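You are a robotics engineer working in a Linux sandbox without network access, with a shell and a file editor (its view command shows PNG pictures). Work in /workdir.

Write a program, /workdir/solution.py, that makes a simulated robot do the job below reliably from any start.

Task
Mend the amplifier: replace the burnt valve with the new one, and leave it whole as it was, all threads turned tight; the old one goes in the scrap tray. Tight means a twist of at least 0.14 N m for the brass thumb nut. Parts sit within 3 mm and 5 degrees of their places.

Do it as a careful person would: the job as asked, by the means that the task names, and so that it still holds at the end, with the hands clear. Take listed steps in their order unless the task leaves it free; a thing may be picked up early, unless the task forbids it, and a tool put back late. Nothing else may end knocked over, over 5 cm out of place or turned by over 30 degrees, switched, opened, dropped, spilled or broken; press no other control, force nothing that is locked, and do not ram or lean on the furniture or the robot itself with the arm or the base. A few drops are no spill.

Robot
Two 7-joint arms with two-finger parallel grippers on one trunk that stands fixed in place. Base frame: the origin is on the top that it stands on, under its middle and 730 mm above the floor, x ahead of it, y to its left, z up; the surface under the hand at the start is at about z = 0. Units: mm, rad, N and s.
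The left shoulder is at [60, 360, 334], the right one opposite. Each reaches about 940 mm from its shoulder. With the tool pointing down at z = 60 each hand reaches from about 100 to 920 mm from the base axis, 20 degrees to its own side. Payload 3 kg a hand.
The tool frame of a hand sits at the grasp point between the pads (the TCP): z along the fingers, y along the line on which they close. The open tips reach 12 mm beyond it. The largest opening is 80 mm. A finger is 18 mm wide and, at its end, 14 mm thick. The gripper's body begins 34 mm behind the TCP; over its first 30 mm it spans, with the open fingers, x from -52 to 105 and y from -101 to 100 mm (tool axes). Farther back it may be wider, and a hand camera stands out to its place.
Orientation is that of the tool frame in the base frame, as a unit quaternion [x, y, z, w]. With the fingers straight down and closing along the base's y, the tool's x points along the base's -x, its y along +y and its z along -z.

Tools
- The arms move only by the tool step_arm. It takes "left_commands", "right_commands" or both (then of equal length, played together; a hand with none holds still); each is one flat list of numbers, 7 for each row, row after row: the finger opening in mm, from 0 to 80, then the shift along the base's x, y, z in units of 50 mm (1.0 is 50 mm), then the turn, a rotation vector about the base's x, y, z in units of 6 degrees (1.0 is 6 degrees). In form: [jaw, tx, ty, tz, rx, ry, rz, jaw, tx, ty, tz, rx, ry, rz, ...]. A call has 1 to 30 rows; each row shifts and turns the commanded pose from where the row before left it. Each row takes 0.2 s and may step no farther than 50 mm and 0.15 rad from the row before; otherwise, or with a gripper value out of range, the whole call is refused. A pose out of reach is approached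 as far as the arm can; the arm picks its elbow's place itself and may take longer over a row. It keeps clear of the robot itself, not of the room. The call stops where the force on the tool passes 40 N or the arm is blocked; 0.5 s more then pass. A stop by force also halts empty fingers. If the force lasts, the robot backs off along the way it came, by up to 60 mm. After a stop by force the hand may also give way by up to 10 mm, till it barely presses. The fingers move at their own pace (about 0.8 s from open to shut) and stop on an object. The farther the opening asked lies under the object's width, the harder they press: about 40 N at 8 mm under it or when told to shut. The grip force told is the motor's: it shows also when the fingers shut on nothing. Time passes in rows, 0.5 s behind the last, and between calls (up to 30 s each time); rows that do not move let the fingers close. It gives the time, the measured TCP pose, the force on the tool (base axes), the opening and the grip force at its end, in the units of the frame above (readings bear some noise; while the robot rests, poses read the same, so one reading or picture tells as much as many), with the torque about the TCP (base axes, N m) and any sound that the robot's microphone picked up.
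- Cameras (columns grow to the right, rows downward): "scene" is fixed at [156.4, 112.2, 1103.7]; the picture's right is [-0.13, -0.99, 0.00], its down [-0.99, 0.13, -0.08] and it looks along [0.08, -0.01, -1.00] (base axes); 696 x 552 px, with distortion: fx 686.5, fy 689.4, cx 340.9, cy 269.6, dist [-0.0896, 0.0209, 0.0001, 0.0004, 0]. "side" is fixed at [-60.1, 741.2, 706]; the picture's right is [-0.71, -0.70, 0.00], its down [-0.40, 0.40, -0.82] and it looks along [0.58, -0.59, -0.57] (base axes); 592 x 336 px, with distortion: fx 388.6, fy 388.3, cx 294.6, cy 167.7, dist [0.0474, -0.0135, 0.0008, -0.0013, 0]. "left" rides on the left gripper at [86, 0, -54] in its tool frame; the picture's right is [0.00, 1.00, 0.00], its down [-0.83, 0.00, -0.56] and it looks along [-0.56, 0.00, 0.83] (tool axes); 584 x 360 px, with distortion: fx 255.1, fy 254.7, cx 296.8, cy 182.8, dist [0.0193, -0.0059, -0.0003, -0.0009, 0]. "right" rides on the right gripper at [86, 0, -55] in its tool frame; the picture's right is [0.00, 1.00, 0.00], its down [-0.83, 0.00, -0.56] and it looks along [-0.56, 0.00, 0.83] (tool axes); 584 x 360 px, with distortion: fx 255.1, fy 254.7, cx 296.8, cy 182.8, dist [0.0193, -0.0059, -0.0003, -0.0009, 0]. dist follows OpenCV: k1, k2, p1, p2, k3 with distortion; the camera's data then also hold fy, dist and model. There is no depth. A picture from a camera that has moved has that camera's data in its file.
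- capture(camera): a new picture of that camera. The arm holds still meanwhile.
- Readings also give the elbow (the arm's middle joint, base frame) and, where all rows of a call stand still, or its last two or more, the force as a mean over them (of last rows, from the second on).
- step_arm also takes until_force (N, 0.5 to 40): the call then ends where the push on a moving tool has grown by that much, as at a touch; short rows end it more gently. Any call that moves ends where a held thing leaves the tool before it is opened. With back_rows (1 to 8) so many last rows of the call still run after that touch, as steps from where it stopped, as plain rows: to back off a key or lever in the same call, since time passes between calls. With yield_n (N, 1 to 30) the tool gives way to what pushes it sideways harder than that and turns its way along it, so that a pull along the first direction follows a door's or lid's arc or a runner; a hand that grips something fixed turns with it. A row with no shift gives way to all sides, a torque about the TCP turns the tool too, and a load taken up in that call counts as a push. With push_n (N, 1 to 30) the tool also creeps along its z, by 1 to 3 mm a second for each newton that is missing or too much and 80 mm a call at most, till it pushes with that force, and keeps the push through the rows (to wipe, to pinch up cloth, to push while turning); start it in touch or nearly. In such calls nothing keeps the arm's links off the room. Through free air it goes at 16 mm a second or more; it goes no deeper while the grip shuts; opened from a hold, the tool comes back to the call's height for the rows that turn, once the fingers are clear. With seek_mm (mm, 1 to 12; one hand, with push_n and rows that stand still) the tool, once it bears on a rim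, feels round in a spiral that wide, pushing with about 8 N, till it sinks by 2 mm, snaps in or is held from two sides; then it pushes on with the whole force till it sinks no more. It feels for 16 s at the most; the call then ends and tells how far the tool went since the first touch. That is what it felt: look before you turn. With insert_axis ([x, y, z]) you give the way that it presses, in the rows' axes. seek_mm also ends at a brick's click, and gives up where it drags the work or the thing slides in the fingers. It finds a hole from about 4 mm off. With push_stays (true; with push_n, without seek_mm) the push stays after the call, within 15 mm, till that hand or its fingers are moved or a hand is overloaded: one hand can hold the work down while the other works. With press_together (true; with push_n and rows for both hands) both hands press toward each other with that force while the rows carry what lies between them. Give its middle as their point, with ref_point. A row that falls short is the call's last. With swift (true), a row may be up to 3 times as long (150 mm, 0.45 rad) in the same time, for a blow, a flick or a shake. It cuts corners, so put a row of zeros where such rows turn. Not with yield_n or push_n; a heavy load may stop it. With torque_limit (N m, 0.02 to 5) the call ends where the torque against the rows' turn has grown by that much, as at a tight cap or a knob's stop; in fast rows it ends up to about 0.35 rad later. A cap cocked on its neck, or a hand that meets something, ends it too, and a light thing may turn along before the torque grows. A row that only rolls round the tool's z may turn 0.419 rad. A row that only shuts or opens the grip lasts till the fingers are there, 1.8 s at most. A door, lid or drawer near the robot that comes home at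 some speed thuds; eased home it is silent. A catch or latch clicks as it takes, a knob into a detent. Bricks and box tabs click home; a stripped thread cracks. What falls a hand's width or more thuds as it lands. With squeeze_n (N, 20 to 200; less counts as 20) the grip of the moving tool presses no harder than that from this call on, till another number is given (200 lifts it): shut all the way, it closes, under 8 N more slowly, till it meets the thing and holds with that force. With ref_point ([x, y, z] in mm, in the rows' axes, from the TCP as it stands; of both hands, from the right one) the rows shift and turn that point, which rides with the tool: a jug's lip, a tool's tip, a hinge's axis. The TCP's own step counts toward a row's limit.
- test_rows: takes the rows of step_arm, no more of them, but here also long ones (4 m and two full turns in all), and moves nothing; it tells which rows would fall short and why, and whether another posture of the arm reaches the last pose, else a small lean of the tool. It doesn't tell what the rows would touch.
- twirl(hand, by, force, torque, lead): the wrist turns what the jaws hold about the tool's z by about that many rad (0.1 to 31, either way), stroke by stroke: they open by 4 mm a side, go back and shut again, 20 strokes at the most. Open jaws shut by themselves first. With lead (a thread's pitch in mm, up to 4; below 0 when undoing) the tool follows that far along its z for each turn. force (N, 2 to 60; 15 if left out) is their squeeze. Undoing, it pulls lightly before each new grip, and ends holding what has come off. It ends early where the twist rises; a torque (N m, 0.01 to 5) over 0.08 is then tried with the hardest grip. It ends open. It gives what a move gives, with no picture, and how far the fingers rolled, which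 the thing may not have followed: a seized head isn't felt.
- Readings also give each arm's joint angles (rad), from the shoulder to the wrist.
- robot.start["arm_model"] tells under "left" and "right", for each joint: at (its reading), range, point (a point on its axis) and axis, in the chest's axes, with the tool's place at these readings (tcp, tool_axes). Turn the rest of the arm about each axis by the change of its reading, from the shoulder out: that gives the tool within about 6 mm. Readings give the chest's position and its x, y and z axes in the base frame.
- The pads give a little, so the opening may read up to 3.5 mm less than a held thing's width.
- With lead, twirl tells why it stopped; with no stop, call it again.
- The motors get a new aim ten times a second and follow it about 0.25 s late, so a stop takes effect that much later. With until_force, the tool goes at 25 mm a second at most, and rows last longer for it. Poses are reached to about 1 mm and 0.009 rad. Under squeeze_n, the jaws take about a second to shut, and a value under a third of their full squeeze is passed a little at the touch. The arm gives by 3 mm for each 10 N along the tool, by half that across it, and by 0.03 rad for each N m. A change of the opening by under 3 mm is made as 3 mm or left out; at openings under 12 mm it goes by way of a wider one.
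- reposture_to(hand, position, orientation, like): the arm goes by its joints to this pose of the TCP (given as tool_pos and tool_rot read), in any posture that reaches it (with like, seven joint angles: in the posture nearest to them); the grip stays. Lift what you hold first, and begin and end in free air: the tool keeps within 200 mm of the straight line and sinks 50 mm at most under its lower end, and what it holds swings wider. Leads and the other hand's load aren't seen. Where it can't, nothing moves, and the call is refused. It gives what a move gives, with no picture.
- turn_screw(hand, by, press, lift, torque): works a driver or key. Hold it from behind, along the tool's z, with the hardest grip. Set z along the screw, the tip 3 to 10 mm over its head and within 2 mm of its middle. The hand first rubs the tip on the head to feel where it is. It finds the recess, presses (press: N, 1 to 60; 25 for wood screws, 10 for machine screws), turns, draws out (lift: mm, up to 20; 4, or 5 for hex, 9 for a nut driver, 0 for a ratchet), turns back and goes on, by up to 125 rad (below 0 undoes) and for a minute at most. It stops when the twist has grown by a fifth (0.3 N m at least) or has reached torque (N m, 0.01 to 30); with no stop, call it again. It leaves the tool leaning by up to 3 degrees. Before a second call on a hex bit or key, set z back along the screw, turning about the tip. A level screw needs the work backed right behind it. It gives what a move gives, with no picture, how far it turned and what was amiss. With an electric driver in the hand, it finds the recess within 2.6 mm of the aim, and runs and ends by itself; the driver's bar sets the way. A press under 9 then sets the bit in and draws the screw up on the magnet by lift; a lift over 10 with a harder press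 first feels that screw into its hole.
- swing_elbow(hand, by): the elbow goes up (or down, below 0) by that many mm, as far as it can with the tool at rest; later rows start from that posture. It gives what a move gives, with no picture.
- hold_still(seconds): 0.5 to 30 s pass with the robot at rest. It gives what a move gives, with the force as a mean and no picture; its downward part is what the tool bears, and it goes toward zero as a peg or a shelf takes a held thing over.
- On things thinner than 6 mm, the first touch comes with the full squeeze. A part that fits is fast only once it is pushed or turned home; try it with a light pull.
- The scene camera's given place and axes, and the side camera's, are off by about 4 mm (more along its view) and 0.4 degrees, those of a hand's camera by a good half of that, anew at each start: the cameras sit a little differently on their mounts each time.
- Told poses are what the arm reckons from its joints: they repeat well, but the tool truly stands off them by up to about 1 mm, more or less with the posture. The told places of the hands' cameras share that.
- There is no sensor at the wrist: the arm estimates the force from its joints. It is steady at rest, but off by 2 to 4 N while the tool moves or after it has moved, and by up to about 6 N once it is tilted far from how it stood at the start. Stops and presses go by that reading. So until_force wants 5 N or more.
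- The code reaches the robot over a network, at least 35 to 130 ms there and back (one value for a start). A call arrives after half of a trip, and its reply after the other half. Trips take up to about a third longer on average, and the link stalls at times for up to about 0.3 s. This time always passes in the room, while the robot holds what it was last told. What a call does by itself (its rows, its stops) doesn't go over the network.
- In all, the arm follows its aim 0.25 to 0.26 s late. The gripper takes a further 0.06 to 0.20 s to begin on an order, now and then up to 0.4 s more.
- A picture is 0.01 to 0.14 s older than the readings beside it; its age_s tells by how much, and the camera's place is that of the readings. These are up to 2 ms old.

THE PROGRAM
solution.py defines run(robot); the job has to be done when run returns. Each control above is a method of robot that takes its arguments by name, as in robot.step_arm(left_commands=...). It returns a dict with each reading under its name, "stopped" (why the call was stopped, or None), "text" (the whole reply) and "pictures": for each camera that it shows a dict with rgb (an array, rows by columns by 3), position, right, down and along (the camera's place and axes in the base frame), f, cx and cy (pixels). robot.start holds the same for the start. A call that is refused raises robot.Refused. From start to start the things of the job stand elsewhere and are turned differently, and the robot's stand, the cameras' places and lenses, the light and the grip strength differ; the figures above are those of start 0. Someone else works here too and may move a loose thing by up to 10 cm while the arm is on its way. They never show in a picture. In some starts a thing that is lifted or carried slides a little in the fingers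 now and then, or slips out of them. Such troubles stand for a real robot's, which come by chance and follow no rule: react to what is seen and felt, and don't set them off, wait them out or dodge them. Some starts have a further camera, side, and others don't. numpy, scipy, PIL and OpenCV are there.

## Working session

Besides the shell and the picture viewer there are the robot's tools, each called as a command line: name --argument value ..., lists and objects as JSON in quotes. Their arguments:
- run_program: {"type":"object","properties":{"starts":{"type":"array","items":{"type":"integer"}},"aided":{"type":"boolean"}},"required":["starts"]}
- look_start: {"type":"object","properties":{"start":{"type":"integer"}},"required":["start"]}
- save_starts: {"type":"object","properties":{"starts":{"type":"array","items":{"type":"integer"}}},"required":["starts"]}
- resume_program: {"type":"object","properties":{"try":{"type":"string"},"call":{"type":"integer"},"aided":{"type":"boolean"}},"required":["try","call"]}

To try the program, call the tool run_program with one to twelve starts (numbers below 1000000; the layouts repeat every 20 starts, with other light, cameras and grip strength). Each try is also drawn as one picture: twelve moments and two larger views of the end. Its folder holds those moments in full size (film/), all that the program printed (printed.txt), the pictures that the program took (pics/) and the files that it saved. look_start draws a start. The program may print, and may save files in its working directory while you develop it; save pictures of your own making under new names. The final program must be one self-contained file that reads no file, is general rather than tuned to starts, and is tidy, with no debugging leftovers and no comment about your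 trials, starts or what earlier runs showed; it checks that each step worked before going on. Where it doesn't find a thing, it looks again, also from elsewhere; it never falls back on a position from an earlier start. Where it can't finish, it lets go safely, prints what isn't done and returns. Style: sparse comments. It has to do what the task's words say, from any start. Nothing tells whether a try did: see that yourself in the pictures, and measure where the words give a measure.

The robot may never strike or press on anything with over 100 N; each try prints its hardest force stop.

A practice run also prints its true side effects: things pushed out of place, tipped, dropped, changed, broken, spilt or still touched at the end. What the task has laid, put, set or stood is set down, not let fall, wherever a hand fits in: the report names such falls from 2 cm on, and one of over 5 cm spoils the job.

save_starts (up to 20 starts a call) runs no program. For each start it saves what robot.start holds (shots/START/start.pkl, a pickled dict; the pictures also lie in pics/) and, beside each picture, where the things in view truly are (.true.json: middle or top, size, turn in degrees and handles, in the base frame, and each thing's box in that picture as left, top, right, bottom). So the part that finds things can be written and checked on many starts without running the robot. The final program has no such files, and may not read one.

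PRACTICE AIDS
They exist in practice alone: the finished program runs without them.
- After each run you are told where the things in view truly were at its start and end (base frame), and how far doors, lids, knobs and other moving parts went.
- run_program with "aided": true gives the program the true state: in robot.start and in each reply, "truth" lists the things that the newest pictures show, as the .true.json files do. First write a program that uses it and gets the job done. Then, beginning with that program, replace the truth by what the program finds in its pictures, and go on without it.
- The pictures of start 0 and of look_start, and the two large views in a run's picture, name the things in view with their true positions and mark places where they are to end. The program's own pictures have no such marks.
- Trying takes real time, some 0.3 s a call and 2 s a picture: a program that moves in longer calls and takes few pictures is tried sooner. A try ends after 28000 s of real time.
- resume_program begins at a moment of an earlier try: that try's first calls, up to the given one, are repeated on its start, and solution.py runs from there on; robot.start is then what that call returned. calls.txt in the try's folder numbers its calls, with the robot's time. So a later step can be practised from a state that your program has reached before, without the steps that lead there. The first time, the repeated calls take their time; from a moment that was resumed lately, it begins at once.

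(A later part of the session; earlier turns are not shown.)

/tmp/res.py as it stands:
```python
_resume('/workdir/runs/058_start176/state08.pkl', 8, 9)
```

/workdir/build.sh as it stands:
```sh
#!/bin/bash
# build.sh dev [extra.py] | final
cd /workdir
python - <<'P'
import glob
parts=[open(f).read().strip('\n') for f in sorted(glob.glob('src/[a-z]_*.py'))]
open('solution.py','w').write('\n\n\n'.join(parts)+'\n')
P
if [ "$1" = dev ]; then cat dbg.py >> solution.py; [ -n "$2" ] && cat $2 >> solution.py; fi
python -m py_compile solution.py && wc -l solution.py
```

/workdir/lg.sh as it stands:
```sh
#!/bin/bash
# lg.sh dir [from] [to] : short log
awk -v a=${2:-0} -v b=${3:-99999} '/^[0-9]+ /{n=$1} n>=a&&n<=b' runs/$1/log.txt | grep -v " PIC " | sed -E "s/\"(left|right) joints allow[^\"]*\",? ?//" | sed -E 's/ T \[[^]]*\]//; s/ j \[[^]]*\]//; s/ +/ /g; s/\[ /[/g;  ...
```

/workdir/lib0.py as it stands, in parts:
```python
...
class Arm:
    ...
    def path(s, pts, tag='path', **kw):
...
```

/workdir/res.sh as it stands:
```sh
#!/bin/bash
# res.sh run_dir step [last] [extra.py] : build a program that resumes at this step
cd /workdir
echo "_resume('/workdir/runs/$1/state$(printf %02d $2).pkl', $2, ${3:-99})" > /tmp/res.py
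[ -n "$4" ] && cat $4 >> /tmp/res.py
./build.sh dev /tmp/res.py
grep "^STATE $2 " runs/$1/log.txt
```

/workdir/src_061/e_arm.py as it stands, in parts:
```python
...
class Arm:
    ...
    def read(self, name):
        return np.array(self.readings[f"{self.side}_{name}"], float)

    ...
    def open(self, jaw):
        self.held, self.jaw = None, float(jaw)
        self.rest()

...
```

run_program --starts '[1000,1001,1002,1003,1004,1005,1006,1007,1008,1009,1010,1011]'

```text
start 1000: the program ran to its end; ended at 551 s after 368 calls; force stops 0; side effects: none; picture: runs/062_start1000/film.png
truly, at the start (base frame, mm): valve cage middle [352.0, 125.0, 117.0], turned -90.0 degrees; new valve middle [389.0, 397.0, 25.0], turned -123.0 degrees; output valve middle [352.0, 125.0, 93.0], turned -90.0 degrees; rectifier valve middle [352.0, 69.0, 90.0], turned -90.0 degrees; valve shield middle [352.0, 181.0, 98.0], turned -90.0 degrees; brass thumb nut middle [352.0, 249.0, 70.0], turned -90.0 degrees; brass thumb nut middle [352.0, 1.0, 70.0], turned -90.0 degrees; scrap tray top [440.0, -165.0, 14.0], turned -90.0 degrees; leaflet middle [604.0, 125.0, 143.0], turned -90.0 degrees; scrap tray middle [440.0, -165.0, 24.0], turned -90.0 degrees; amplifier chassis middle [385.0, 125.0, 66.0], turned -90.0 degrees; blue job board middle [440.0, 125.0, 13.0], turned -90.0 degrees
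truly, at the end (base frame, mm): valve cage middle [243.0, -140.0, 67.0], turned -90.0 degrees; new valve middle [354.0, 180.0, 88.0], turned -89.0 degrees; output valve middle [352.0, 125.0, 93.0], turned -90.0 degrees; rectifier valve middle [352.0, 69.0, 90.0], turned -90.0 degrees; valve shield middle [393.0, 52.0, 80.0], turned -21.0 degrees; brass thumb nut middle [382.0, 258.0, 67.0], turned -19.0 degrees; brass thumb nut middle [381.0, -4.0, 67.0], turned -89.0 degrees; burnt valve middle [435.0, -170.0, 28.0], turned -152.0 degrees; scrap tray top [440.0, -165.0, 14.0], turned -90.0 degrees
Stopped because there's no room to take the shield. Not done: put on the shield; put on the cage; screw on the right nut; screw on the left nut

start 1001: the program ran to its end; ended at 740 s after 496 calls; force stops 0; side effects: none; picture: runs/062_start1001/film.png
truly, at the start (base frame, mm): valve cage middle [352.0, 75.0, 117.0], turned -90.0 degrees; new valve middle [261.0, 184.0, 25.0], turned -173.0 degrees; output valve middle [352.0, 75.0, 93.0], turned -90.0 degrees; valve shield middle [352.0, 131.0, 98.0], turned -90.0 degrees; brass thumb nut middle [352.0, -49.0, 70.0], turned -90.0 degrees; scrap tray top [439.0, -215.0, 14.0], turned -90.0 degrees; leaflet middle [604.0, 75.0, 143.0], turned -90.0 degrees; scrap tray middle [439.0, -215.0, 24.0], turned -90.0 degrees; amplifier chassis middle [385.0, 75.0, 66.0], turned -90.0 degrees; blue job board middle [440.0, 75.0, 13.0], turned -90.0 degrees
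truly, at the end (base frame, mm): valve cage middle [352.0, 75.0, 117.0], turned -90.0 degrees; new valve middle [352.0, 131.0, 88.0], turned -90.0 degrees; output valve middle [352.0, 75.0, 93.0], turned -90.0 degrees; rectifier valve middle [352.0, 19.0, 90.0], turned -90.0 degrees; valve shield middle [352.0, 131.0, 98.0], turned -91.0 degrees; brass thumb nut middle [352.0, -49.0, 70.0], turned -79.0 degrees; burnt valve middle [431.0, -217.0, 28.0], turned -161.0 degrees; scrap tray top [439.0, -215.0, 14.0], turned -90.0 degrees

start 1002: the program ran to its end; ended at 782 s after 511 calls; force stops 0; side effects: none; picture: runs/062_start1002/film.png
truly, at the start (base frame, mm): valve cage middle [352.0, 75.0, 117.0], turned -90.0 degrees; new valve middle [353.0, 257.0, 25.0], turned -56.0 degrees; output valve middle [352.0, 75.0, 93.0], turned -90.0 degrees; rectifier valve middle [352.0, 19.0, 90.0], turned -90.0 degrees; valve shield middle [352.0, 131.0, 98.0], turned -90.0 degrees; brass thumb nut middle [352.0, 199.0, 70.0], turned -90.0 degrees; brass thumb nut middle [352.0, -49.0, 70.0], turned -90.0 degrees; scrap tray top [439.0, -215.0, 14.0], turned -90.0 degrees; leaflet middle [604.0, 75.0, 143.0], turned -90.0 degrees; scrap tray middle [439.0, -215.0, 24.0], turned -90.0 degrees
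truly, at the end (base frame, mm): valve cage middle [353.0, 75.0, 117.0], turned -90.0 degrees; new valve middle [353.0, 131.0, 88.0], turned -91.0 degrees; output valve middle [353.0, 75.0, 93.0], turned -90.0 degrees; rectifier valve middle [353.0, 19.0, 90.0], turned -90.0 degrees; valve shield middle [353.0, 131.0, 98.0], turned -91.0 degrees; brass thumb nut middle [353.0, 199.0, 70.0], turned 180.0 degrees; brass thumb nut middle [353.0, -49.0, 70.0], turned 51.0 degrees; burnt valve middle [429.0, -204.0, 28.0], turned -153.0 degrees; scrap tray top [439.0, -215.0, 14.0], turned -90.0 degrees

start 1003: the program ran to its end; ended at 1009 s after 644 calls; force stops 0; side effects: none; picture: runs/062_start1003/film.png
truly, at the start (base frame, mm): valve cage middle [352.0, 25.0, 117.0], turned -90.0 degrees; new valve middle [390.0, 294.0, 25.0], turned 89.0 degrees; output valve middle [352.0, 25.0, 93.0], turned -90.0 degrees; rectifier valve middle [353.0, -31.0, 90.0], turned -90.0 degrees; valve shield middle [352.0, 81.0, 98.0], turned -90.0 degrees; brass thumb nut middle [352.0, 149.0, 70.0], turned -90.0 degrees; brass thumb nut middle [353.0, -99.0, 70.0], turned -90.0 degrees; scrap tray top [440.0, -265.0, 14.0], turned -90.0 degrees; leaflet middle [604.0, 25.0, 143.0], turned -90.0 degrees; scrap tray middle [440.0, -265.0, 24.0], turned -90.0 degrees; amplifier chassis middle [385.0, 25.0, 66.0], turned -90.0 degrees; blue job board middle [440.0, 25.0, 13.0], turned -90.0 degrees
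truly, at the end (base frame, mm): valve cage middle [353.0, 24.0, 117.0], turned -90.0 degrees; new valve middle [353.0, 81.0, 87.0], turned -90.0 degrees; output valve middle [353.0, 25.0, 93.0], turned -90.0 degrees; rectifier valve middle [353.0, -31.0, 90.0], turned -90.0 degrees; valve shield middle [353.0, 81.0, 98.0], turned 106.0 degrees; brass thumb nut middle [352.0, 149.0, 70.0], turned -106.0 degrees; brass thumb nut middle [353.0, -99.0, 70.0], turned -16.0 degrees; burnt valve middle [426.0, -265.0, 28.0], turned -160.0 degrees; scrap tray top [439.0, -267.0, 14.0], turned -90.0 degrees

start 1004: the program ran to its end; ended at 811 s after 538 calls; force stops 0; side effects: none; picture: runs/062_start1004/film.png
truly, at the start (base frame, mm): valve cage middle [352.0, 75.0, 117.0], turned -90.0 degrees; new valve middle [268.0, 166.0, 25.0], turned -68.0 degrees; output valve middle [352.0, 75.0, 93.0], turned -90.0 degrees; rectifier valve middle [352.0, 19.0, 90.0], turned -90.0 degrees; valve shield middle [352.0, 131.0, 98.0], turned -90.0 degrees; brass thumb nut middle [352.0, 199.0, 70.0], turned -90.0 degrees; brass thumb nut middle [352.0, -49.0, 70.0], turned -90.0 degrees; scrap tray top [439.0, -215.0, 14.0], turned -90.0 degrees; leaflet middle [604.0, 75.0, 143.0], turned -90.0 degrees; scrap tray middle [439.0, -215.0, 24.0], turned -90.0 degrees
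truly, at the end (base frame, mm): valve cage middle [352.0, 75.0, 117.0], turned -90.0 degrees; new valve middle [353.0, 131.0, 88.0], turned -90.0 degrees; output valve middle [352.0, 75.0, 93.0], turned -90.0 degrees; rectifier valve middle [352.0, 19.0, 90.0], turned -90.0 degrees; valve shield middle [353.0, 131.0, 98.0], turned -90.0 degrees; brass thumb nut middle [353.0, 199.0, 70.0], turned 105.0 degrees; brass thumb nut middle [352.0, -49.0, 70.0], turned 73.0 degrees; burnt valve middle [435.0, -217.0, 28.0], turned -152.0 degrees; scrap tray top [440.0, -215.0, 14.0], turned -90.0 degrees

start 1005: the program ran to its end; ended at 730 s after 492 calls; force stops 0; side effects: none; picture: runs/062_start1005/film.png
truly, at the start (base frame, mm): valve cage middle [352.0, 75.0, 117.0], turned -90.0 degrees; new valve middle [255.0, 154.0, 25.0], turned 155.0 degrees; output valve middle [352.0, 75.0, 93.0], turned -90.0 degrees; rectifier valve middle [352.0, 19.0, 90.0], turned -90.0 degrees; valve shield middle [352.0, 131.0, 98.0], turned -90.0 degrees; brass thumb nut middle [352.0, 199.0, 70.0], turned -90.0 degrees; brass thumb nut middle [353.0, -49.0, 70.0], turned -90.0 degrees; scrap tray top [440.0, -215.0, 14.0], turned -90.0 degrees; leaflet middle [604.0, 75.0, 143.0], turned -90.0 degrees; amplifier chassis middle [385.0, 75.0, 66.0], turned -90.0 degrees
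truly, at the end (base frame, mm): valve cage middle [353.0, 74.0, 117.0], turned -90.0 degrees; new valve middle [353.0, 131.0, 87.0], turned -90.0 degrees; output valve middle [353.0, 75.0, 93.0], turned -90.0 degrees; rectifier valve middle [353.0, 19.0, 90.0], turned -90.0 degrees; valve shield middle [353.0, 131.0, 98.0], turned -90.0 degrees; brass thumb nut middle [353.0, 199.0, 70.0], turned -92.0 degrees; brass thumb nut middle [353.0, -49.0, 70.0], turned 14.0 degrees; burnt valve middle [433.0, -217.0, 28.0], turned -152.0 degrees; scrap tray top [440.0, -215.0, 14.0], turned -90.0 degrees

start 1006: the program ran to its end; ended at 734 s after 490 calls; force stops 0; side effects: none; picture: runs/062_start1006/film.png
truly, at the start (base frame, mm): valve cage middle [352.0, 25.0, 117.0], turned -90.0 degrees; new valve middle [262.0, 155.0, 25.0], turned 53.0 degrees; output valve middle [352.0, 25.0, 93.0], turned -90.0 degrees; rectifier valve middle [352.0, -31.0, 90.0], turned -90.0 degrees; valve shield middle [352.0, 81.0, 98.0], turned -90.0 degrees; brass thumb nut middle [352.0, 149.0, 70.0], turned -90.0 degrees; brass thumb nut middle [352.0, -99.0, 70.0], turned -90.0 degrees; scrap tray top [439.0, -265.0, 14.0], turned -90.0 degrees; leaflet middle [604.0, 25.0, 143.0], turned -90.0 degrees; scrap tray middle [439.0, -265.0, 24.0], turned -90.0 degrees; amplifier chassis middle [385.0, 25.0, 66.0], turned -90.0 degrees; blue job board middle [440.0, 25.0, 13.0], turned -90.0 degrees
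truly, at the end (base frame, mm): valve cage middle [353.0, 25.0, 117.0], turned -90.0 degrees; new valve middle [353.0, 81.0, 88.0], turned -89.0 degrees; output valve middle [353.0, 25.0, 93.0], turned -90.0 degrees; rectifier valve middle [353.0, -31.0, 90.0], turned -90.0 degrees; valve shield middle [353.0, 81.0, 98.0], turned -91.0 degrees; brass thumb nut middle [353.0, 149.0, 70.0], turned 21.0 degrees; brass thumb nut middle [353.0, -99.0, 70.0], turned 135.0 degrees; burnt valve middle [436.0, -257.0, 29.0], turned -76.0 degrees; scrap tray top [440.0, -265.0, 14.0], turned -90.0 degrees

start 1007: the program ran to its end; ended at 750 s after 500 calls; force stops 0; side effects: none; picture: runs/062_start1007/film.png
truly, at the start (base frame, mm): valve cage middle [352.0, 75.0, 117.0], turned -90.0 degrees; new valve middle [386.0, 324.0, 25.0], turned -87.0 degrees; output valve middle [352.0, 75.0, 93.0], turned -90.0 degrees; rectifier valve middle [352.0, 19.0, 90.0], turned -90.0 degrees; valve shield middle [352.0, 131.0, 98.0], turned -90.0 degrees; brass thumb nut middle [352.0, 199.0, 70.0], turned -90.0 degrees; brass thumb nut middle [352.0, -49.0, 70.0], turned -90.0 degrees; scrap tray top [439.0, -215.0, 14.0], turned -90.0 degrees; leaflet middle [604.0, 75.0, 143.0], turned -90.0 degrees; scrap tray middle [439.0, -215.0, 24.0], turned -90.0 degrees
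truly, at the end (base frame, mm): valve cage middle [352.0, 75.0, 117.0], turned -90.0 degrees; new valve middle [352.0, 131.0, 88.0], turned -89.0 degrees; output valve middle [352.0, 75.0, 93.0], turned -90.0 degrees; rectifier valve middle [353.0, 19.0, 90.0], turned -90.0 degrees; valve shield middle [352.0, 131.0, 98.0], turned -90.0 degrees; brass thumb nut middle [352.0, 199.0, 70.0], turned 110.0 degrees; brass thumb nut middle [353.0, -49.0, 70.0], turned 128.0 degrees; burnt valve middle [435.0, -225.0, 28.0], turned -156.0 degrees; scrap tray top [440.0, -215.0, 14.0], turned -90.0 degrees

start 1008: the program ran to its end; ended at 759 s after 489 calls; force stops 0; side effects: none; picture: runs/062_start1008/film.png
truly, at the start (base frame, mm): valve cage middle [352.0, 25.0, 117.0], turned -90.0 degrees; new valve middle [358.0, 267.0, 25.0], turned -133.0 degrees; output valve middle [352.0, 25.0, 93.0], turned -90.0 degrees; rectifier valve middle [352.0, -31.0, 90.0], turned -90.0 degrees; valve shield middle [352.0, 81.0, 98.0], turned -90.0 degrees; brass thumb nut middle [352.0, 149.0, 70.0], turned -90.0 degrees; brass thumb nut middle [352.0, -99.0, 70.0], turned -90.0 degrees; scrap tray top [439.0, -265.0, 14.0], turned -90.0 degrees; leaflet middle [604.0, 25.0, 143.0], turned -90.0 degrees; scrap tray middle [439.0, -265.0, 24.0], turned -90.0 degrees
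truly, at the end (base frame, mm): valve cage middle [353.0, 24.0, 117.0], turned -90.0 degrees; new valve middle [353.0, 81.0, 87.0], turned -89.0 degrees; output valve middle [353.0, 25.0, 93.0], turned -90.0 degrees; rectifier valve middle [353.0, -31.0, 90.0], turned -90.0 degrees; valve shield middle [353.0, 81.0, 98.0], turned -90.0 degrees; brass thumb nut middle [353.0, 149.0, 70.0], turned -97.0 degrees; brass thumb nut middle [353.0, -99.0, 70.0], turned -170.0 degrees; burnt valve middle [437.0, -277.0, 28.0], turned -154.0 degrees; scrap tray top [440.0, -265.0, 14.0], turned -90.0 degrees

start 1009: the program ran to its end; ended at 817 s after 513 calls; force stops 0; side effects: none; picture: runs/062_start1009/film.png
truly, at the start (base frame, mm): valve cage middle [352.0, 125.0, 117.0], turned -90.0 degrees; new valve middle [338.0, 370.0, 25.0], turned 54.0 degrees; output valve middle [352.0, 125.0, 93.0], turned -90.0 degrees; rectifier valve middle [352.0, 69.0, 90.0], turned -90.0 degrees; valve shield middle [352.0, 181.0, 98.0], turned -90.0 degrees; brass thumb nut middle [352.0, 249.0, 70.0], turned -90.0 degrees; brass thumb nut middle [352.0, 1.0, 70.0], turned -90.0 degrees; scrap tray top [439.0, -165.0, 14.0], turned -90.0 degrees; leaflet middle [604.0, 125.0, 143.0], turned -90.0 degrees; scrap tray middle [439.0, -165.0, 24.0], turned -90.0 degrees; amplifier chassis middle [385.0, 125.0, 66.0], turned -90.0 degrees
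truly, at the end (base frame, mm): valve cage middle [352.0, 125.0, 117.0], turned -90.0 degrees; new valve middle [352.0, 180.0, 87.0], turned -89.0 degrees; output valve middle [352.0, 125.0, 93.0], turned -90.0 degrees; rectifier valve middle [352.0, 69.0, 90.0], turned -90.0 degrees; valve shield middle [352.0, 181.0, 98.0], turned -90.0 degrees; brass thumb nut middle [352.0, 249.0, 70.0], turned -178.0 degrees; brass thumb nut middle [353.0, 1.0, 70.0], turned 46.0 degrees; burnt valve middle [437.0, -169.0, 28.0], turned -156.0 degrees; scrap tray top [440.0, -165.0, 14.0], turned -90.0 degrees

start 1010: the program ran to its end; ended at 736 s after 492 calls; force stops 0; side effects: none; picture: runs/062_start1010/film.png
truly, at the start (base frame, mm): valve cage middle [352.0, 75.0, 117.0], turned -90.0 degrees; new valve middle [373.0, 374.0, 25.0], turned -60.0 degrees; output valve middle [352.0, 75.0, 93.0], turned -90.0 degrees; rectifier valve middle [352.0, 19.0, 90.0], turned -90.0 degrees; valve shield middle [352.0, 131.0, 98.0], turned -90.0 degrees; brass thumb nut middle [352.0, 199.0, 70.0], turned -90.0 degrees; brass thumb nut middle [352.0, -49.0, 70.0], turned -90.0 degrees; scrap tray top [439.0, -215.0, 14.0], turned -90.0 degrees; leaflet middle [604.0, 75.0, 143.0], turned -90.0 degrees; scrap tray middle [439.0, -215.0, 24.0], turned -90.0 degrees; amplifier chassis middle [385.0, 75.0, 66.0], turned -90.0 degrees; blue job board middle [440.0, 75.0, 13.0], turned -90.0 degrees
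truly, at the end (base frame, mm): valve cage middle [353.0, 76.0, 117.0], turned -90.0 degrees; new valve middle [353.0, 131.0, 88.0], turned -91.0 degrees; output valve middle [353.0, 75.0, 93.0], turned -90.0 degrees; rectifier valve middle [353.0, 19.0, 90.0], turned -90.0 degrees; valve shield middle [353.0, 131.0, 98.0], turned -90.0 degrees; brass thumb nut middle [353.0, 199.0, 70.0], turned -27.0 degrees; brass thumb nut middle [353.0, -49.0, 70.0], turned -113.0 degrees; burnt valve middle [440.0, -215.0, 29.0], turned -72.0 degrees; scrap tray top [440.0, -215.0, 14.0], turned -90.0 degrees

start 1011: the program ran to its end; ended at 779 s after 488 calls; force stops 0; side effects: none; picture: runs/062_start1011/film.png
truly, at the start (base frame, mm): valve cage middle [352.0, 75.0, 117.0], turned -90.0 degrees; new valve middle [337.0, 367.0, 25.0], turned 105.0 degrees; output valve middle [352.0, 75.0, 93.0], turned -90.0 degrees; rectifier valve middle [352.0, 19.0, 90.0], turned -90.0 degrees; valve shield middle [352.0, 131.0, 98.0], turned -90.0 degrees; brass thumb nut middle [352.0, 199.0, 70.0], turned -90.0 degrees; brass thumb nut middle [352.0, -49.0, 70.0], turned -90.0 degrees; scrap tray top [439.0, -215.0, 14.0], turned -90.0 degrees; leaflet middle [604.0, 75.0, 143.0], turned -90.0 degrees; scrap tray middle [439.0, -215.0, 24.0], turned -90.0 degrees; amplifier chassis middle [385.0, 75.0, 66.0], turned -90.0 degrees
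truly, at the end (base frame, mm): valve cage middle [352.0, 75.0, 117.0], turned -90.0 degrees; new valve middle [353.0, 131.0, 87.0], turned -89.0 degrees; output valve middle [353.0, 75.0, 93.0], turned -90.0 degrees; rectifier valve middle [353.0, 19.0, 90.0], turned -90.0 degrees; valve shield middle [353.0, 131.0, 98.0], turned -91.0 degrees; brass thumb nut middle [353.0, 199.0, 70.0], turned -87.0 degrees; brass thumb nut middle [352.0, -49.0, 70.0], turned -100.0 degrees; burnt valve middle [438.0, -213.0, 29.0], turned -71.0 degrees; scrap tray top [440.0, -215.0, 14.0], turned -90.0 degrees
```

View /workdir/runs/062_start1000/film.png

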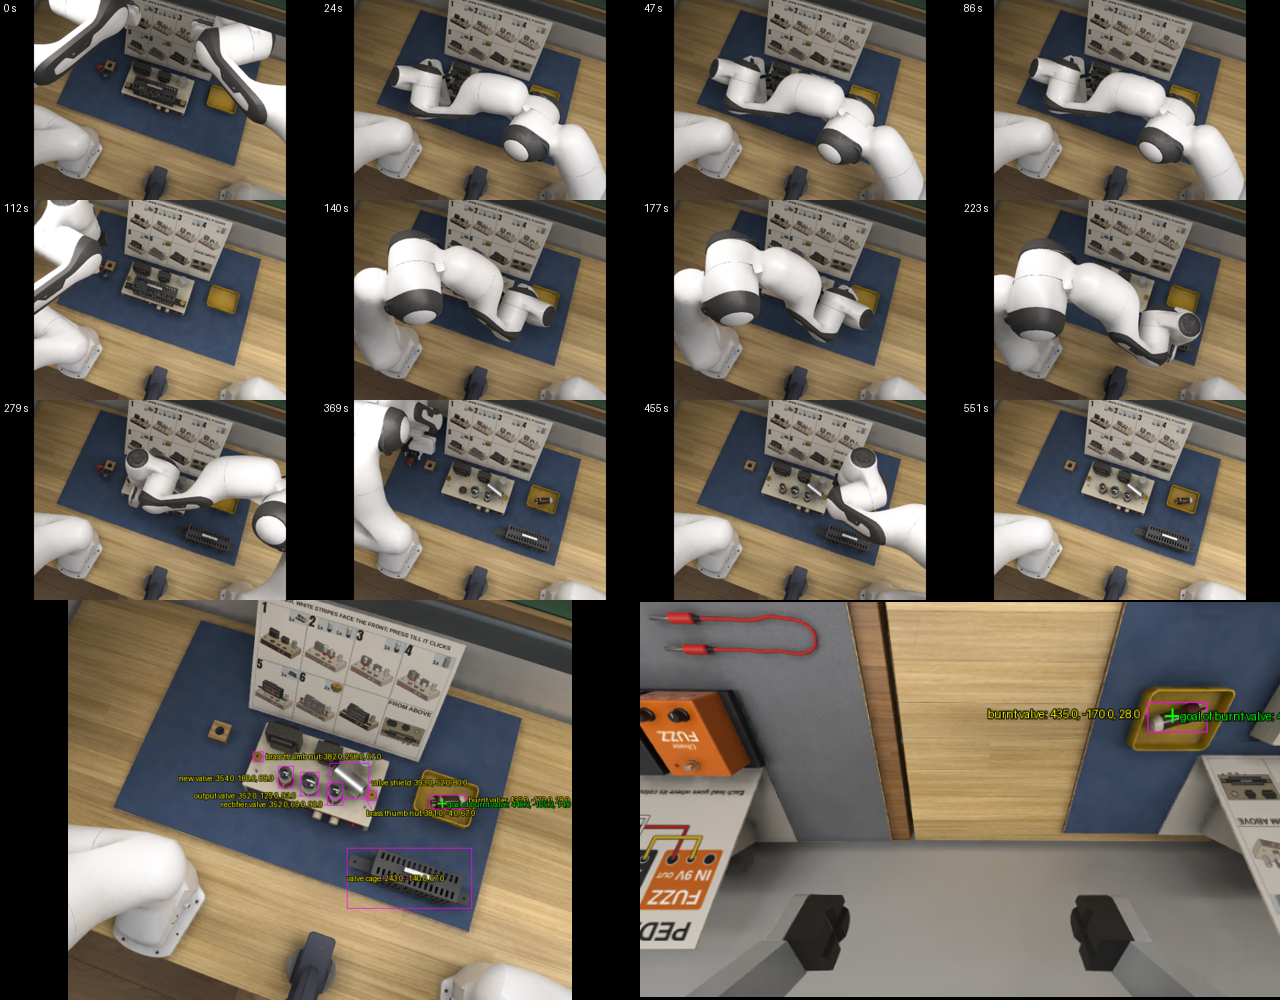

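```bash
cd /workdir; ls runs/062_start1000 runs/062_start1000/film; ls runs/062_start1000/pics | grep png | tail -32 | tr '\n' ' '; tail -95 runs/062_start1000/calls.txt | cut -c1-150
```

```text
runs/062_start1000:
calls.txt
film
film.png
pics
printed.txt
solution.py

runs/062_start1000/film:
00_0s.png
01_24s.png
02_47s.png
03_86s.png
04_112s.png
05_140s.png
06_177s.png
07_223s.png
08_279s.png
09_369s.png
10_455s.png
11_551s.png
295_left.png 298_left.png 300_left.png 302_left.png 305_left.png 307_left.png 317_left.png 335_right.png 338_right.png 346_right.png 348_right.png 351_right.png 354_right.png 356_right.png 361_right.png 363_right.png 365_right.png 370_right.png 372_right.png 374_right.png 379_right.png 381_right.png 383_right.png 387_right.png 389_right.png 391_right.png 396_right.png 399_right.png 401_right.png 405_right.png 407_right.png 409_right.png 274 418.7 s step_arm
275 421.6 s step_arm
276 422.4 s step_arm
277 422.5 s capture
278 423.4 s step_arm
279 424.2 s step_arm
280 426.6 s step_arm
281 427.4 s step_arm
282 428.1 s step_arm
283 429.5 s step_arm
284 431.0 s step_arm
285 432.4 s step_arm
286 434.2 s step_arm
287 435.2 s step_arm
288 436.4 s step_arm
289 437.7 s step_arm
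290 439.6 s step_arm
291 441.3 s reposture_to
292 444.5 s step_arm
293 448.9 s step_arm
294 449.0 s capture
295 453.0 s step_arm
296 454.1 s step_arm
297 454.2 s capture
298 455.3 s step_arm
299 456.2 s step_arm
300 459.8 s step_arm
301 462.8 s step_arm
302 464.0 s reposture_to
303 466.8 s step_arm
304 466.8 s capture
305 468.2 s step_arm
306 468.3 s capture
307 472.1 s step_arm
308 473.7 s step_arm
309 473.8 s capture
310 475.2 s step_arm
311 476.0 s step_arm
312 476.1 s capture
313 477.7 s step_arm
314 477.8 s capture
315 478.6 s step_arm
316 479.6 s step_arm
317 482.9 s step_arm
318 483.0 s capture
319 484.2 s step_arm
320 484.2 s capture
321 486.2 s step_arm
322 486.3 s capture
323 487.2 s step_arm
324 488.2 s step_arm
325 493.3 s step_arm
326 495.3 s step_arm
327 495.4 s capture
328 496.8 s step_arm
329 496.8 s capture
330 499.4 s step_arm
331 499.5 s capture
332 500.4 s step_arm
333 501.4 s step_arm
334 505.6 s step_arm
335 505.7 s capture
336 507.7 s step_arm
337 507.8 s capture
338 509.8 s step_arm
339 509.9 s capture
340 510.7 s step_arm
341 511.7 s step_arm
342 516.4 s step_arm
343 516.5 s capture
344 518.4 s step_arm
345 518.5 s capture
346 521.0 s step_arm
347 521.1 s capture
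348 522.0 s step_arm
349 523.0 s step_arm
350 528.5 s step_arm
351 531.4 s step_arm
352 531.5 s capture
353 532.7 s step_arm
354 532.8 s capture
355 534.6 s step_arm
356 534.7 s capture
357 536.2 s step_arm
358 537.2 s step_arm
359 540.4 s step_arm
360 540.5 s capture
361 541.7 s step_arm
362 541.8 s capture
363 543.9 s step_arm
364 544.0 s capture
365 544.8 s step_arm
366 545.8 s step_arm
367 549.3 s step_arm
368 550.9 s step_arm
```

```bash
cd /workdir; cat > t.py <<'E'
import glob,re,os,collections
runs=sorted(glob.glob('runs/0*_start*'))
full=0; cnt=collections.Counter()
for d in runs:
    f=d+'/log.txt'
    if not os.path.exists(f): continue
    L=open(f).read().split('\n')
    if not L[0].startswith('STATE 0'): continue
    if not any(l.startswith('STATE 7') for l in L) and not any('slipped' in l for l in L): continue
    full+=1
    for i,l in enumerate(L):
        if 'slipped out' in l and 'TROUBLE' in l:
            step=re.findall(r"'attempt', '(\w+)'",l); step=step[0] if step else '?'
            cnt[step]+=1
            if 'shield' in step or 'burnt' in step:
                name='valve shield' if 'shield' in step else 'burnt valve'
                at=re.search(r' at \[([^]]*)\]',L[i-1])
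                nxt=None
                for m in L[i+1:]:
                    r=re.search(r"\('"+name+r"', (\[[^]]*\]), ([-\d.]+), (\d+)",m)
                    if r: nxt=r.groups(); break
                y0=re.search(r"'output valve', \[[\d.]+, ([-\d.]+)",'\n'.join(L))
                print(d[5:],step,'tcp',at and ' '.join(at.group(1).split()),'y0',y0 and y0.group(1),'->',nxt)
print(full,cnt)
E
python t.py; grep -n "" runs/062_start1000/calls.txt | sed -n 165,185p | cut -c1-80
```

```text
044_start22 put_on_shield tcp 402.1 -109.8 177.8 y0 75.0 -> ('[395.0, -109.0, 48.0]', '-90.0', '0')
048_start123 take_off_shield tcp 351.5 80.7 234.7 y0 25.0 -> ('[352.0, 81.0, 99.0]', '-87.0', '0')
054_start141 take_off_shield tcp 398.3 -110.2 227.3 y0 75.0 -> ('[465.0, -108.0, 30.0]', '-34.0', '90')
057_start164 put_on_shield tcp 400. -112. 235.6 y0 75.0 -> ('[387.0, -112.0, 48.0]', '-89.0', '0')
057_start166 take_off_shield tcp 352.8 72.7 234.7 y0 25.0 -> ('[353.0, 81.0, 99.0]', '-104.0', '0')
061_start204 put_on_shield tcp 400.3 -109.7 184. y0 75.0 -> ('[412.0, -110.0, 48.0]', '-90.0', '0')
061_start207 take_off_shield tcp 352.5 131.7 199.3 y0 75.0 -> ('[353.0, 131.0, 99.0]', '-89.0', '0')
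061_start207 take_off_shield tcp 353.2 131.7 233.1 y0 75.0 -> ('[353.0, 131.0, 99.0]', '-104.0', '0')
102 Counter({'take_off_cage': 5, 'take_off_nut': 5, 'take_off_shield': 5, 'put_on_shield': 3, 'put_on_cage': 1, 'recover': 1, 'stand_valve_up': 1, 'fit_new_valve': 1})
165:165 256.8 s capture
166:166 260.1 s step_arm
167:167 261.2 s step_arm
168:168 263.3 s step_arm
169:169 265.1 s step_arm
170:170 266.3 s step_arm
171:171 267.7 s step_arm
172:172 270.9 s step_arm
173:173 270.9 s capture
174:174 274.2 s step_arm
175:175 275.4 s step_arm
176:176 277.8 s step_arm
177:177 279.2 s step_arm
178:178 281.2 s step_arm
179:179 282.7 s step_arm
180:180 285.5 s step_arm
181:181 288.5 s step_arm
182:182 289.3 s step_arm
183:183 289.4 s capture
184:184 291.4 s step_arm
185:185 292.8 s step_arm
```

```bash
cd /workdir; python - <<'E'
import cv2,numpy as np
a=cv2.imread('runs/062_start1001/film.png')[600:,:640]
b=cv2.imread('runs/062_start1003/film.png')[600:,:640]
c=cv2.imread('runs/062_start1000/pics/335_right.png'); d=cv2.imread('runs/062_start1000/pics/354_right.png')
top=np.hstack([a,b]); bot=np.hstack([cv2.resize(c,(640,394)),cv2.resize(d,(640,394))])
cv2.imwrite('v/m.png',np.vstack([top,bot]))
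E
```

```text
(no output)
```

View /workdir/v/m.png

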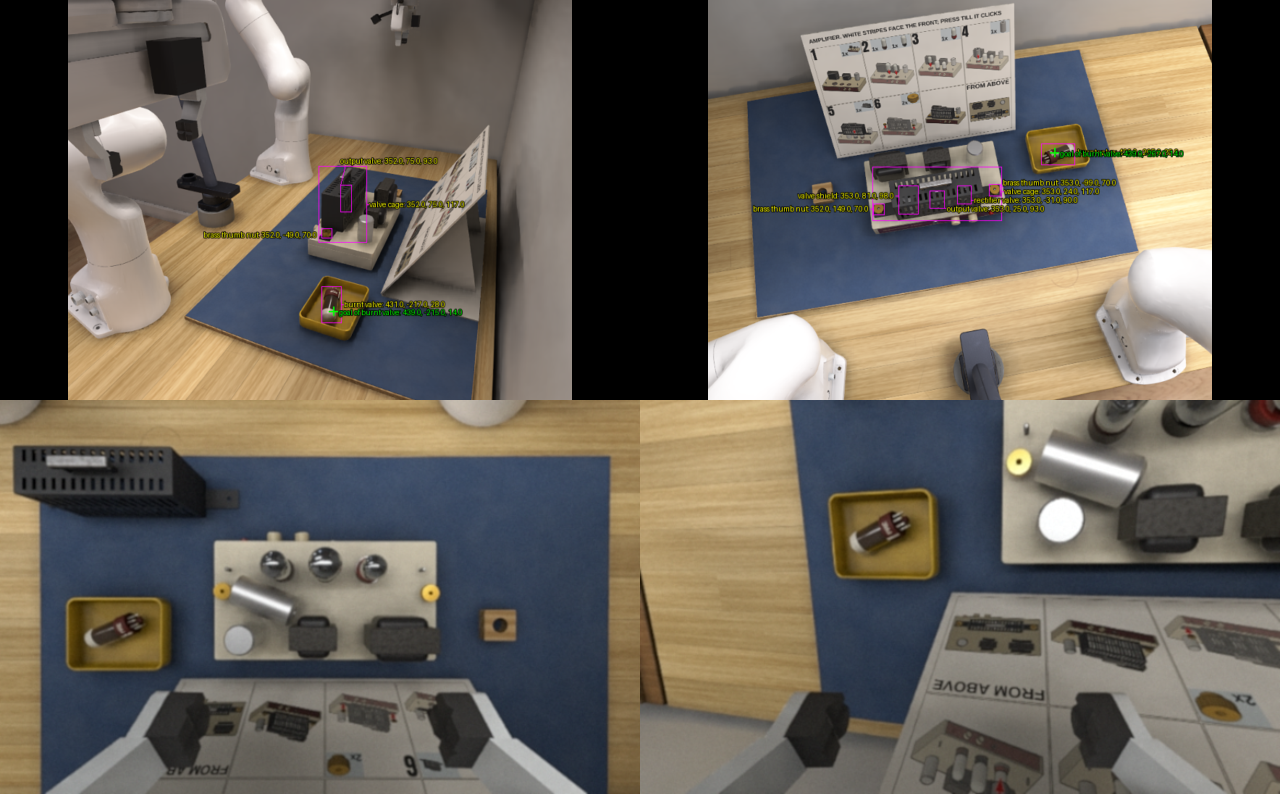

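```bash
cd /workdir; grep -l crack runs/*/log.txt | wc -l; cat > t.py <<'E'
import glob,re,os,collections
runs=sorted(glob.glob('runs/0*_start*'))
for d in runs:
    f=d+'/log.txt'
    if not os.path.exists(f): continue
    L=open(f).read().split('\n')
    if not L[0].startswith('STATE 0'): continue
    for i,l in enumerate(L):
        if 'slipped out' in l and 'TROUBLE' in l:
            step=re.findall(r"'attempt', '(\w+)'",l); step=step[0] if step else l[40:120]
            if 'shield' not in step:
                name='valve cage' if 'cage' in step else 'brass thumb nut.' if 'nut' in step else 'new valve'
                at=re.search(r' at \[([^]]*)\]',L[i-1])
                nxt=None
                for m in L[i+1:]:
                    r=re.search(r"\('"+name+r"', (\[[^]]*\]), ([-\d.]+), (\d+)",m)
                    if r: nxt=r.groups(); break
                y0=re.search(r"'output valve', \[[\d.]+, ([-\d.]+)",'\n'.join(L))
                pr=open(d+'/printed.txt').read()
                print(d[5:],step,'tcp',at and ' '.join(at.group(1).split()),'y0',y0 and y0.group(1),'->',nxt,'STOPPED' if 'Stopped' in pr else '')
E
python t.py; python - <<'E'
import cv2,glob,numpy as np
fs=sorted(glob.glob('/workdir/runs/062_start1001/film/*.png'))
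print(fs[-3:]); 
ps=sorted(glob.glob('/workdir/runs/062_start1001/pics/*.png')); print(ps[-4:])
E
```

```text
0
032_start17 put_on_cage tcp 243.5 -142.4 161.5 y0 125.0 -> ('[243.0, -140.0, 67.0]', '-90.0', '0') STOPPED
032_start3 recover tcp 443.3 364. 69.8 y0 25.0 -> ('[438.0, 361.0, 24.0]', '-84.0', '93') 
035_start11 stand_valve_up tcp 441.7 405.3 75.7 y0 75.0 -> ('[432.0, 406.0, 24.0]', '-141.0', '93') 
035_start2 take_off_cage tcp 353.2 75.2 238.2 y0 75.0 -> ('[347.0, 75.0, 132.0]', '-90.0', '8') STOPPED
037_start16 fit_new_valve tcp 389.3 303.7 68.1 y0 75.0 -> ('[390.0, 294.0, 25.0]', '92.0', '92') 
041_start22 take_off_nut tcp 386.1 205. 101.6 y0 75.0 -> ('[382.0, 204.0, 67.0]', '-65.0', '0') STOPPED
041_start39 take_off_nut tcp 351.2 -48.7 101.6 y0 75.0 -> ('[352.0, -49.0, 75.0]', '98.0', '0') STOPPED
048_start125 take_off_nut tcp 385.2 203.4 101.6 y0 75.0 -> ('[385.0, 201.0, 67.0]', '-108.0', '0') 
048_start133 take_off_cage tcp 351.6 73.8 190.6 y0 75.0 -> ('[353.0, 75.0, 117.0]', '-90.0', '0') 
054_start141 take_off_nut tcp 382.2 -57.7 102.3 y0 75.0 -> ('[384.0, -61.0, 67.0]', '75.0', '0') STOPPED
054_start141 take_off_cage tcp 349.2 74.9 237.6 y0 75.0 -> ('[351.0, 71.0, 125.0]', '-89.0', '3') STOPPED
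058_start174 take_off_cage tcp 352. 73.1 190.4 y0 75.0 -> ('[244.0, -166.0, 67.0]', '-90.0', '0') 
058_start175 take_off_cage tcp 351.4 77.4 266.4 y0 75.0 -> ('[353.0, 75.0, 117.0]', '-90.0', '0') 
058_start176 take_off_nut tcp 381.5 205.1 101.8 y0 75.0 -> ('[382.0, 203.0, 67.0]', '34.0', '0') 
['/workdir/runs/062_start1001/film/09_593s.png', '/workdir/runs/062_start1001/film/10_660s.png', '/workdir/runs/062_start1001/film/11_740s.png']
['/workdir/runs/062_start1001/pics/458_right.png', '/workdir/runs/062_start1001/pics/460_right.png', '/workdir/runs/062_start1001/pics/462_right.png', '/workdir/runs/062_start1001/pics/468_right.png']
```

```bash
cd /workdir; cp solution.py final_062.py; cp -r src src_062; ./build.sh dev
```

```text
1610 solution.py
```

run_program --starts '[1000]' --aided true

```text
start 1000: the program ran to its end; ended at 743 s after 488 calls; force stops 0; side effects: none; picture: runs/063_start1000/film.png
truly, at the start (base frame, mm): valve cage middle [352.0, 125.0, 117.0], turned -90.0 degrees; new valve middle [389.0, 397.0, 25.0], turned -123.0 degrees; output valve middle [352.0, 125.0, 93.0], turned -90.0 degrees; rectifier valve middle [352.0, 69.0, 90.0], turned -90.0 degrees; valve shield middle [352.0, 181.0, 98.0], turned -90.0 degrees; brass thumb nut middle [352.0, 249.0, 70.0], turned -90.0 degrees; brass thumb nut middle [352.0, 1.0, 70.0], turned -90.0 degrees; scrap tray top [440.0, -165.0, 14.0], turned -90.0 degrees; leaflet middle [604.0, 125.0, 143.0], turned -90.0 degrees; scrap tray middle [440.0, -165.0, 24.0], turned -90.0 degrees; amplifier chassis middle [385.0, 125.0, 66.0], turned -90.0 degrees; blue job board middle [440.0, 125.0, 13.0], turned -90.0 degrees
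truly, at the end (base frame, mm): valve cage middle [353.0, 125.0, 117.0], turned -90.0 degrees; new valve middle [353.0, 181.0, 87.0], turned -90.0 degrees; output valve middle [353.0, 125.0, 93.0], turned -90.0 degrees; rectifier valve middle [353.0, 69.0, 90.0], turned -90.0 degrees; valve shield middle [353.0, 181.0, 98.0], turned -89.0 degrees; brass thumb nut middle [353.0, 249.0, 70.0], turned 138.0 degrees; brass thumb nut middle [353.0, 1.0, 70.0], turned -135.0 degrees; burnt valve middle [438.0, -174.0, 28.0], turned -152.0 degrees; scrap tray top [440.0, -165.0, 14.0], turned -90.0 degrees
```

```bash
cd /workdir; ./res.sh 063_start1000 7 8; W=120 ./lg.sh 063_start1000 255 275 | grep -v TRUTH | tail -22; sed -n 284,294p runs/062_start1000/calls.txt
```

```text
1611 solution.py
STATE 7 call 278
 = find_stripe 36.33 <- ['[427.4 375.95 26.]']
259 389.1 l plug_valve_in/travel/fly at [425.9 374.8 115.1] F [-0.3 1.8 1.2] op 44.0 0.1 
260 391.1 l fit_new_valve/plug_valve_in/approach {'until_force': 9} at [426. 374.9 79.6] F [1.6 1.1 1.8] op 44.0 0.0 
261 392.3 l plug_valve_in/take/grip {'squeeze_n': 45} at [426. 374.8 79.8] F [0.9 0.7 1.9] op 26.6 38.1 
262 393.7 l attempt/fit_new_valve/plug_valve_in at [425.8 374.7 104.5] F [0.7 0.9 0.] op 26.6 37.0 
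263 395.1 l plug_valve_in/travel/fly at [425.5 375.1 214.8] F [0.5 2.3 1.3] op 26.6 37.0 
264 397.7 l plug_valve_in/travel/fly at [389. 277.7 215.] F [1.1 2.6 -0.6] op 26.6 36.6 
265 400.2 l plug_valve_in/travel/fly at [351.3 180.6 215.4] F [2.6 0.3 -0.7] op 26.6 36.7 
266 401.0 l plug_valve_in/travel/fly at [352.4 180.8 190.1] F [-0.1 2. 2.] op 26.6 37.5 
 = find_socket [351.28 181.06 64.] <- ['[351.65 180.61 64.]']
 = find_base [351.72 181.57 131.86] <- ['[352.4 180.8 137.1]', '[0. 0. 1.]']
 = find_stripe -179.96 <- ['[351.72 181.57 131.86]']
268 402.0 l fit_new_valve/plug_valve_in/fly at [351.5 180.6 165.7] F [-0.7 1.4 1.8] op 26.6 37.3 
269 402.8 l plug_valve_in/g/touch at [351.9 180.6 154.1] F [0.5 0.6 0.8] op 26.6 37.3 
270 404.9 l plug_valve_in/g/touch {'until_force': 5.5} at [352.4 179.9 127.9] F [2.1 1.3 3.1] op 26.6 37.5 ['stop 8 : th
271 405.7 l plug_valve_in/g/touch at [352.4 180.6 127.9] F [1.7 1.7 5.6] op 26.6 37.5 
272 406.5 l plug_valve_in/g/touch at [352.3 180.6 127.9] F [1.9 1.8 1.6] op 26.6 36.7 
 = touch 127.9 <- []
273 407.9 l fit_new_valve/plug_valve_in/press_home {'push_n': 10} at [352.4 180.1 127.9] F [2. 3.6 8.2] op 26.6 37.0 
274 413.1 l press_home/g/seek {'push_n': 10, 'seek_mm': 4, 'insert_axis': [0, 0, -1]} at [353.6 183. 119.5] F [2.6 1. 2.
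 = seek 119.5 <- []
275 414.5 l fit_new_valve/plug_valve_in/press_home {'push_n': 18.0} at [354.3 182.6 118.5] F [-1.9 3.1 17.9] op 26.6 37.
284 431.0 s step_arm
285 432.4 s step_arm
286 434.2 s step_arm
287 435.2 s step_arm
288 436.4 s step_arm
289 437.7 s step_arm
290 439.6 s step_arm
291 441.3 s reposture_to
292 444.5 s step_arm
293 448.9 s step_arm
294 449.0 s capture
```

resume_program --try "062_start1000" --call 287 --aided true

```text
start 1000: the program ran to its end; ended at 539 s after 76 calls; force stops 0; side effects: none; picture: runs/064_start1000/film.png
truly, at the start (base frame, mm): valve cage middle [352.0, 125.0, 117.0], turned -90.0 degrees; new valve middle [389.0, 397.0, 25.0], turned -123.0 degrees; output valve middle [352.0, 125.0, 93.0], turned -90.0 degrees; rectifier valve middle [352.0, 69.0, 90.0], turned -90.0 degrees; valve shield middle [352.0, 181.0, 98.0], turned -90.0 degrees; brass thumb nut middle [352.0, 249.0, 70.0], turned -90.0 degrees; brass thumb nut middle [352.0, 1.0, 70.0], turned -90.0 degrees; scrap tray top [440.0, -165.0, 14.0], turned -90.0 degrees; leaflet middle [604.0, 125.0, 143.0], turned -90.0 degrees; scrap tray middle [440.0, -165.0, 24.0], turned -90.0 degrees; amplifier chassis middle [385.0, 125.0, 66.0], turned -90.0 degrees; blue job board middle [440.0, 125.0, 13.0], turned -90.0 degrees
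truly, at the end (base frame, mm): valve cage middle [243.0, -140.0, 67.0], turned -90.0 degrees; new valve middle [354.0, 180.0, 88.0], turned -89.0 degrees; output valve middle [352.0, 125.0, 93.0], turned -90.0 degrees; rectifier valve middle [352.0, 69.0, 90.0], turned -90.0 degrees; valve shield middle [393.0, 52.0, 80.0], turned -21.0 degrees; brass thumb nut middle [382.0, 258.0, 67.0], turned -19.0 degrees; brass thumb nut middle [381.0, -4.0, 67.0], turned -89.0 degrees; burnt valve middle [435.0, -170.0, 28.0], turned -152.0 degrees; scrap tray top [440.0, -165.0, 14.0], turned -90.0 degrees
! 288 ['put_on_shield', 'take_shield'] the shield wasn't found
! 297 ['put_on_shield', 'stand_shield_up'] the shield wasn't found
! 303 ['put_on_shield', 'stand_shield_up'] the shield wasn't found
! 317 ['put_on_shield', 'take_shield'] there's no room to take the shield
! 325 ['put_on_shield', 'take_shield'] there's no room to take the shield
! 334 ['put_on_shield', 'take_shield'] there's no room to take the shield
! 342 ['put_on_shield', 'take_shield'] there's no room to take the shield
! 350 ['put_on_shield', 'take_shield'] there's no room to take the shield
Stopped because there's no room to take the shield. Not done: put on the shield
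```

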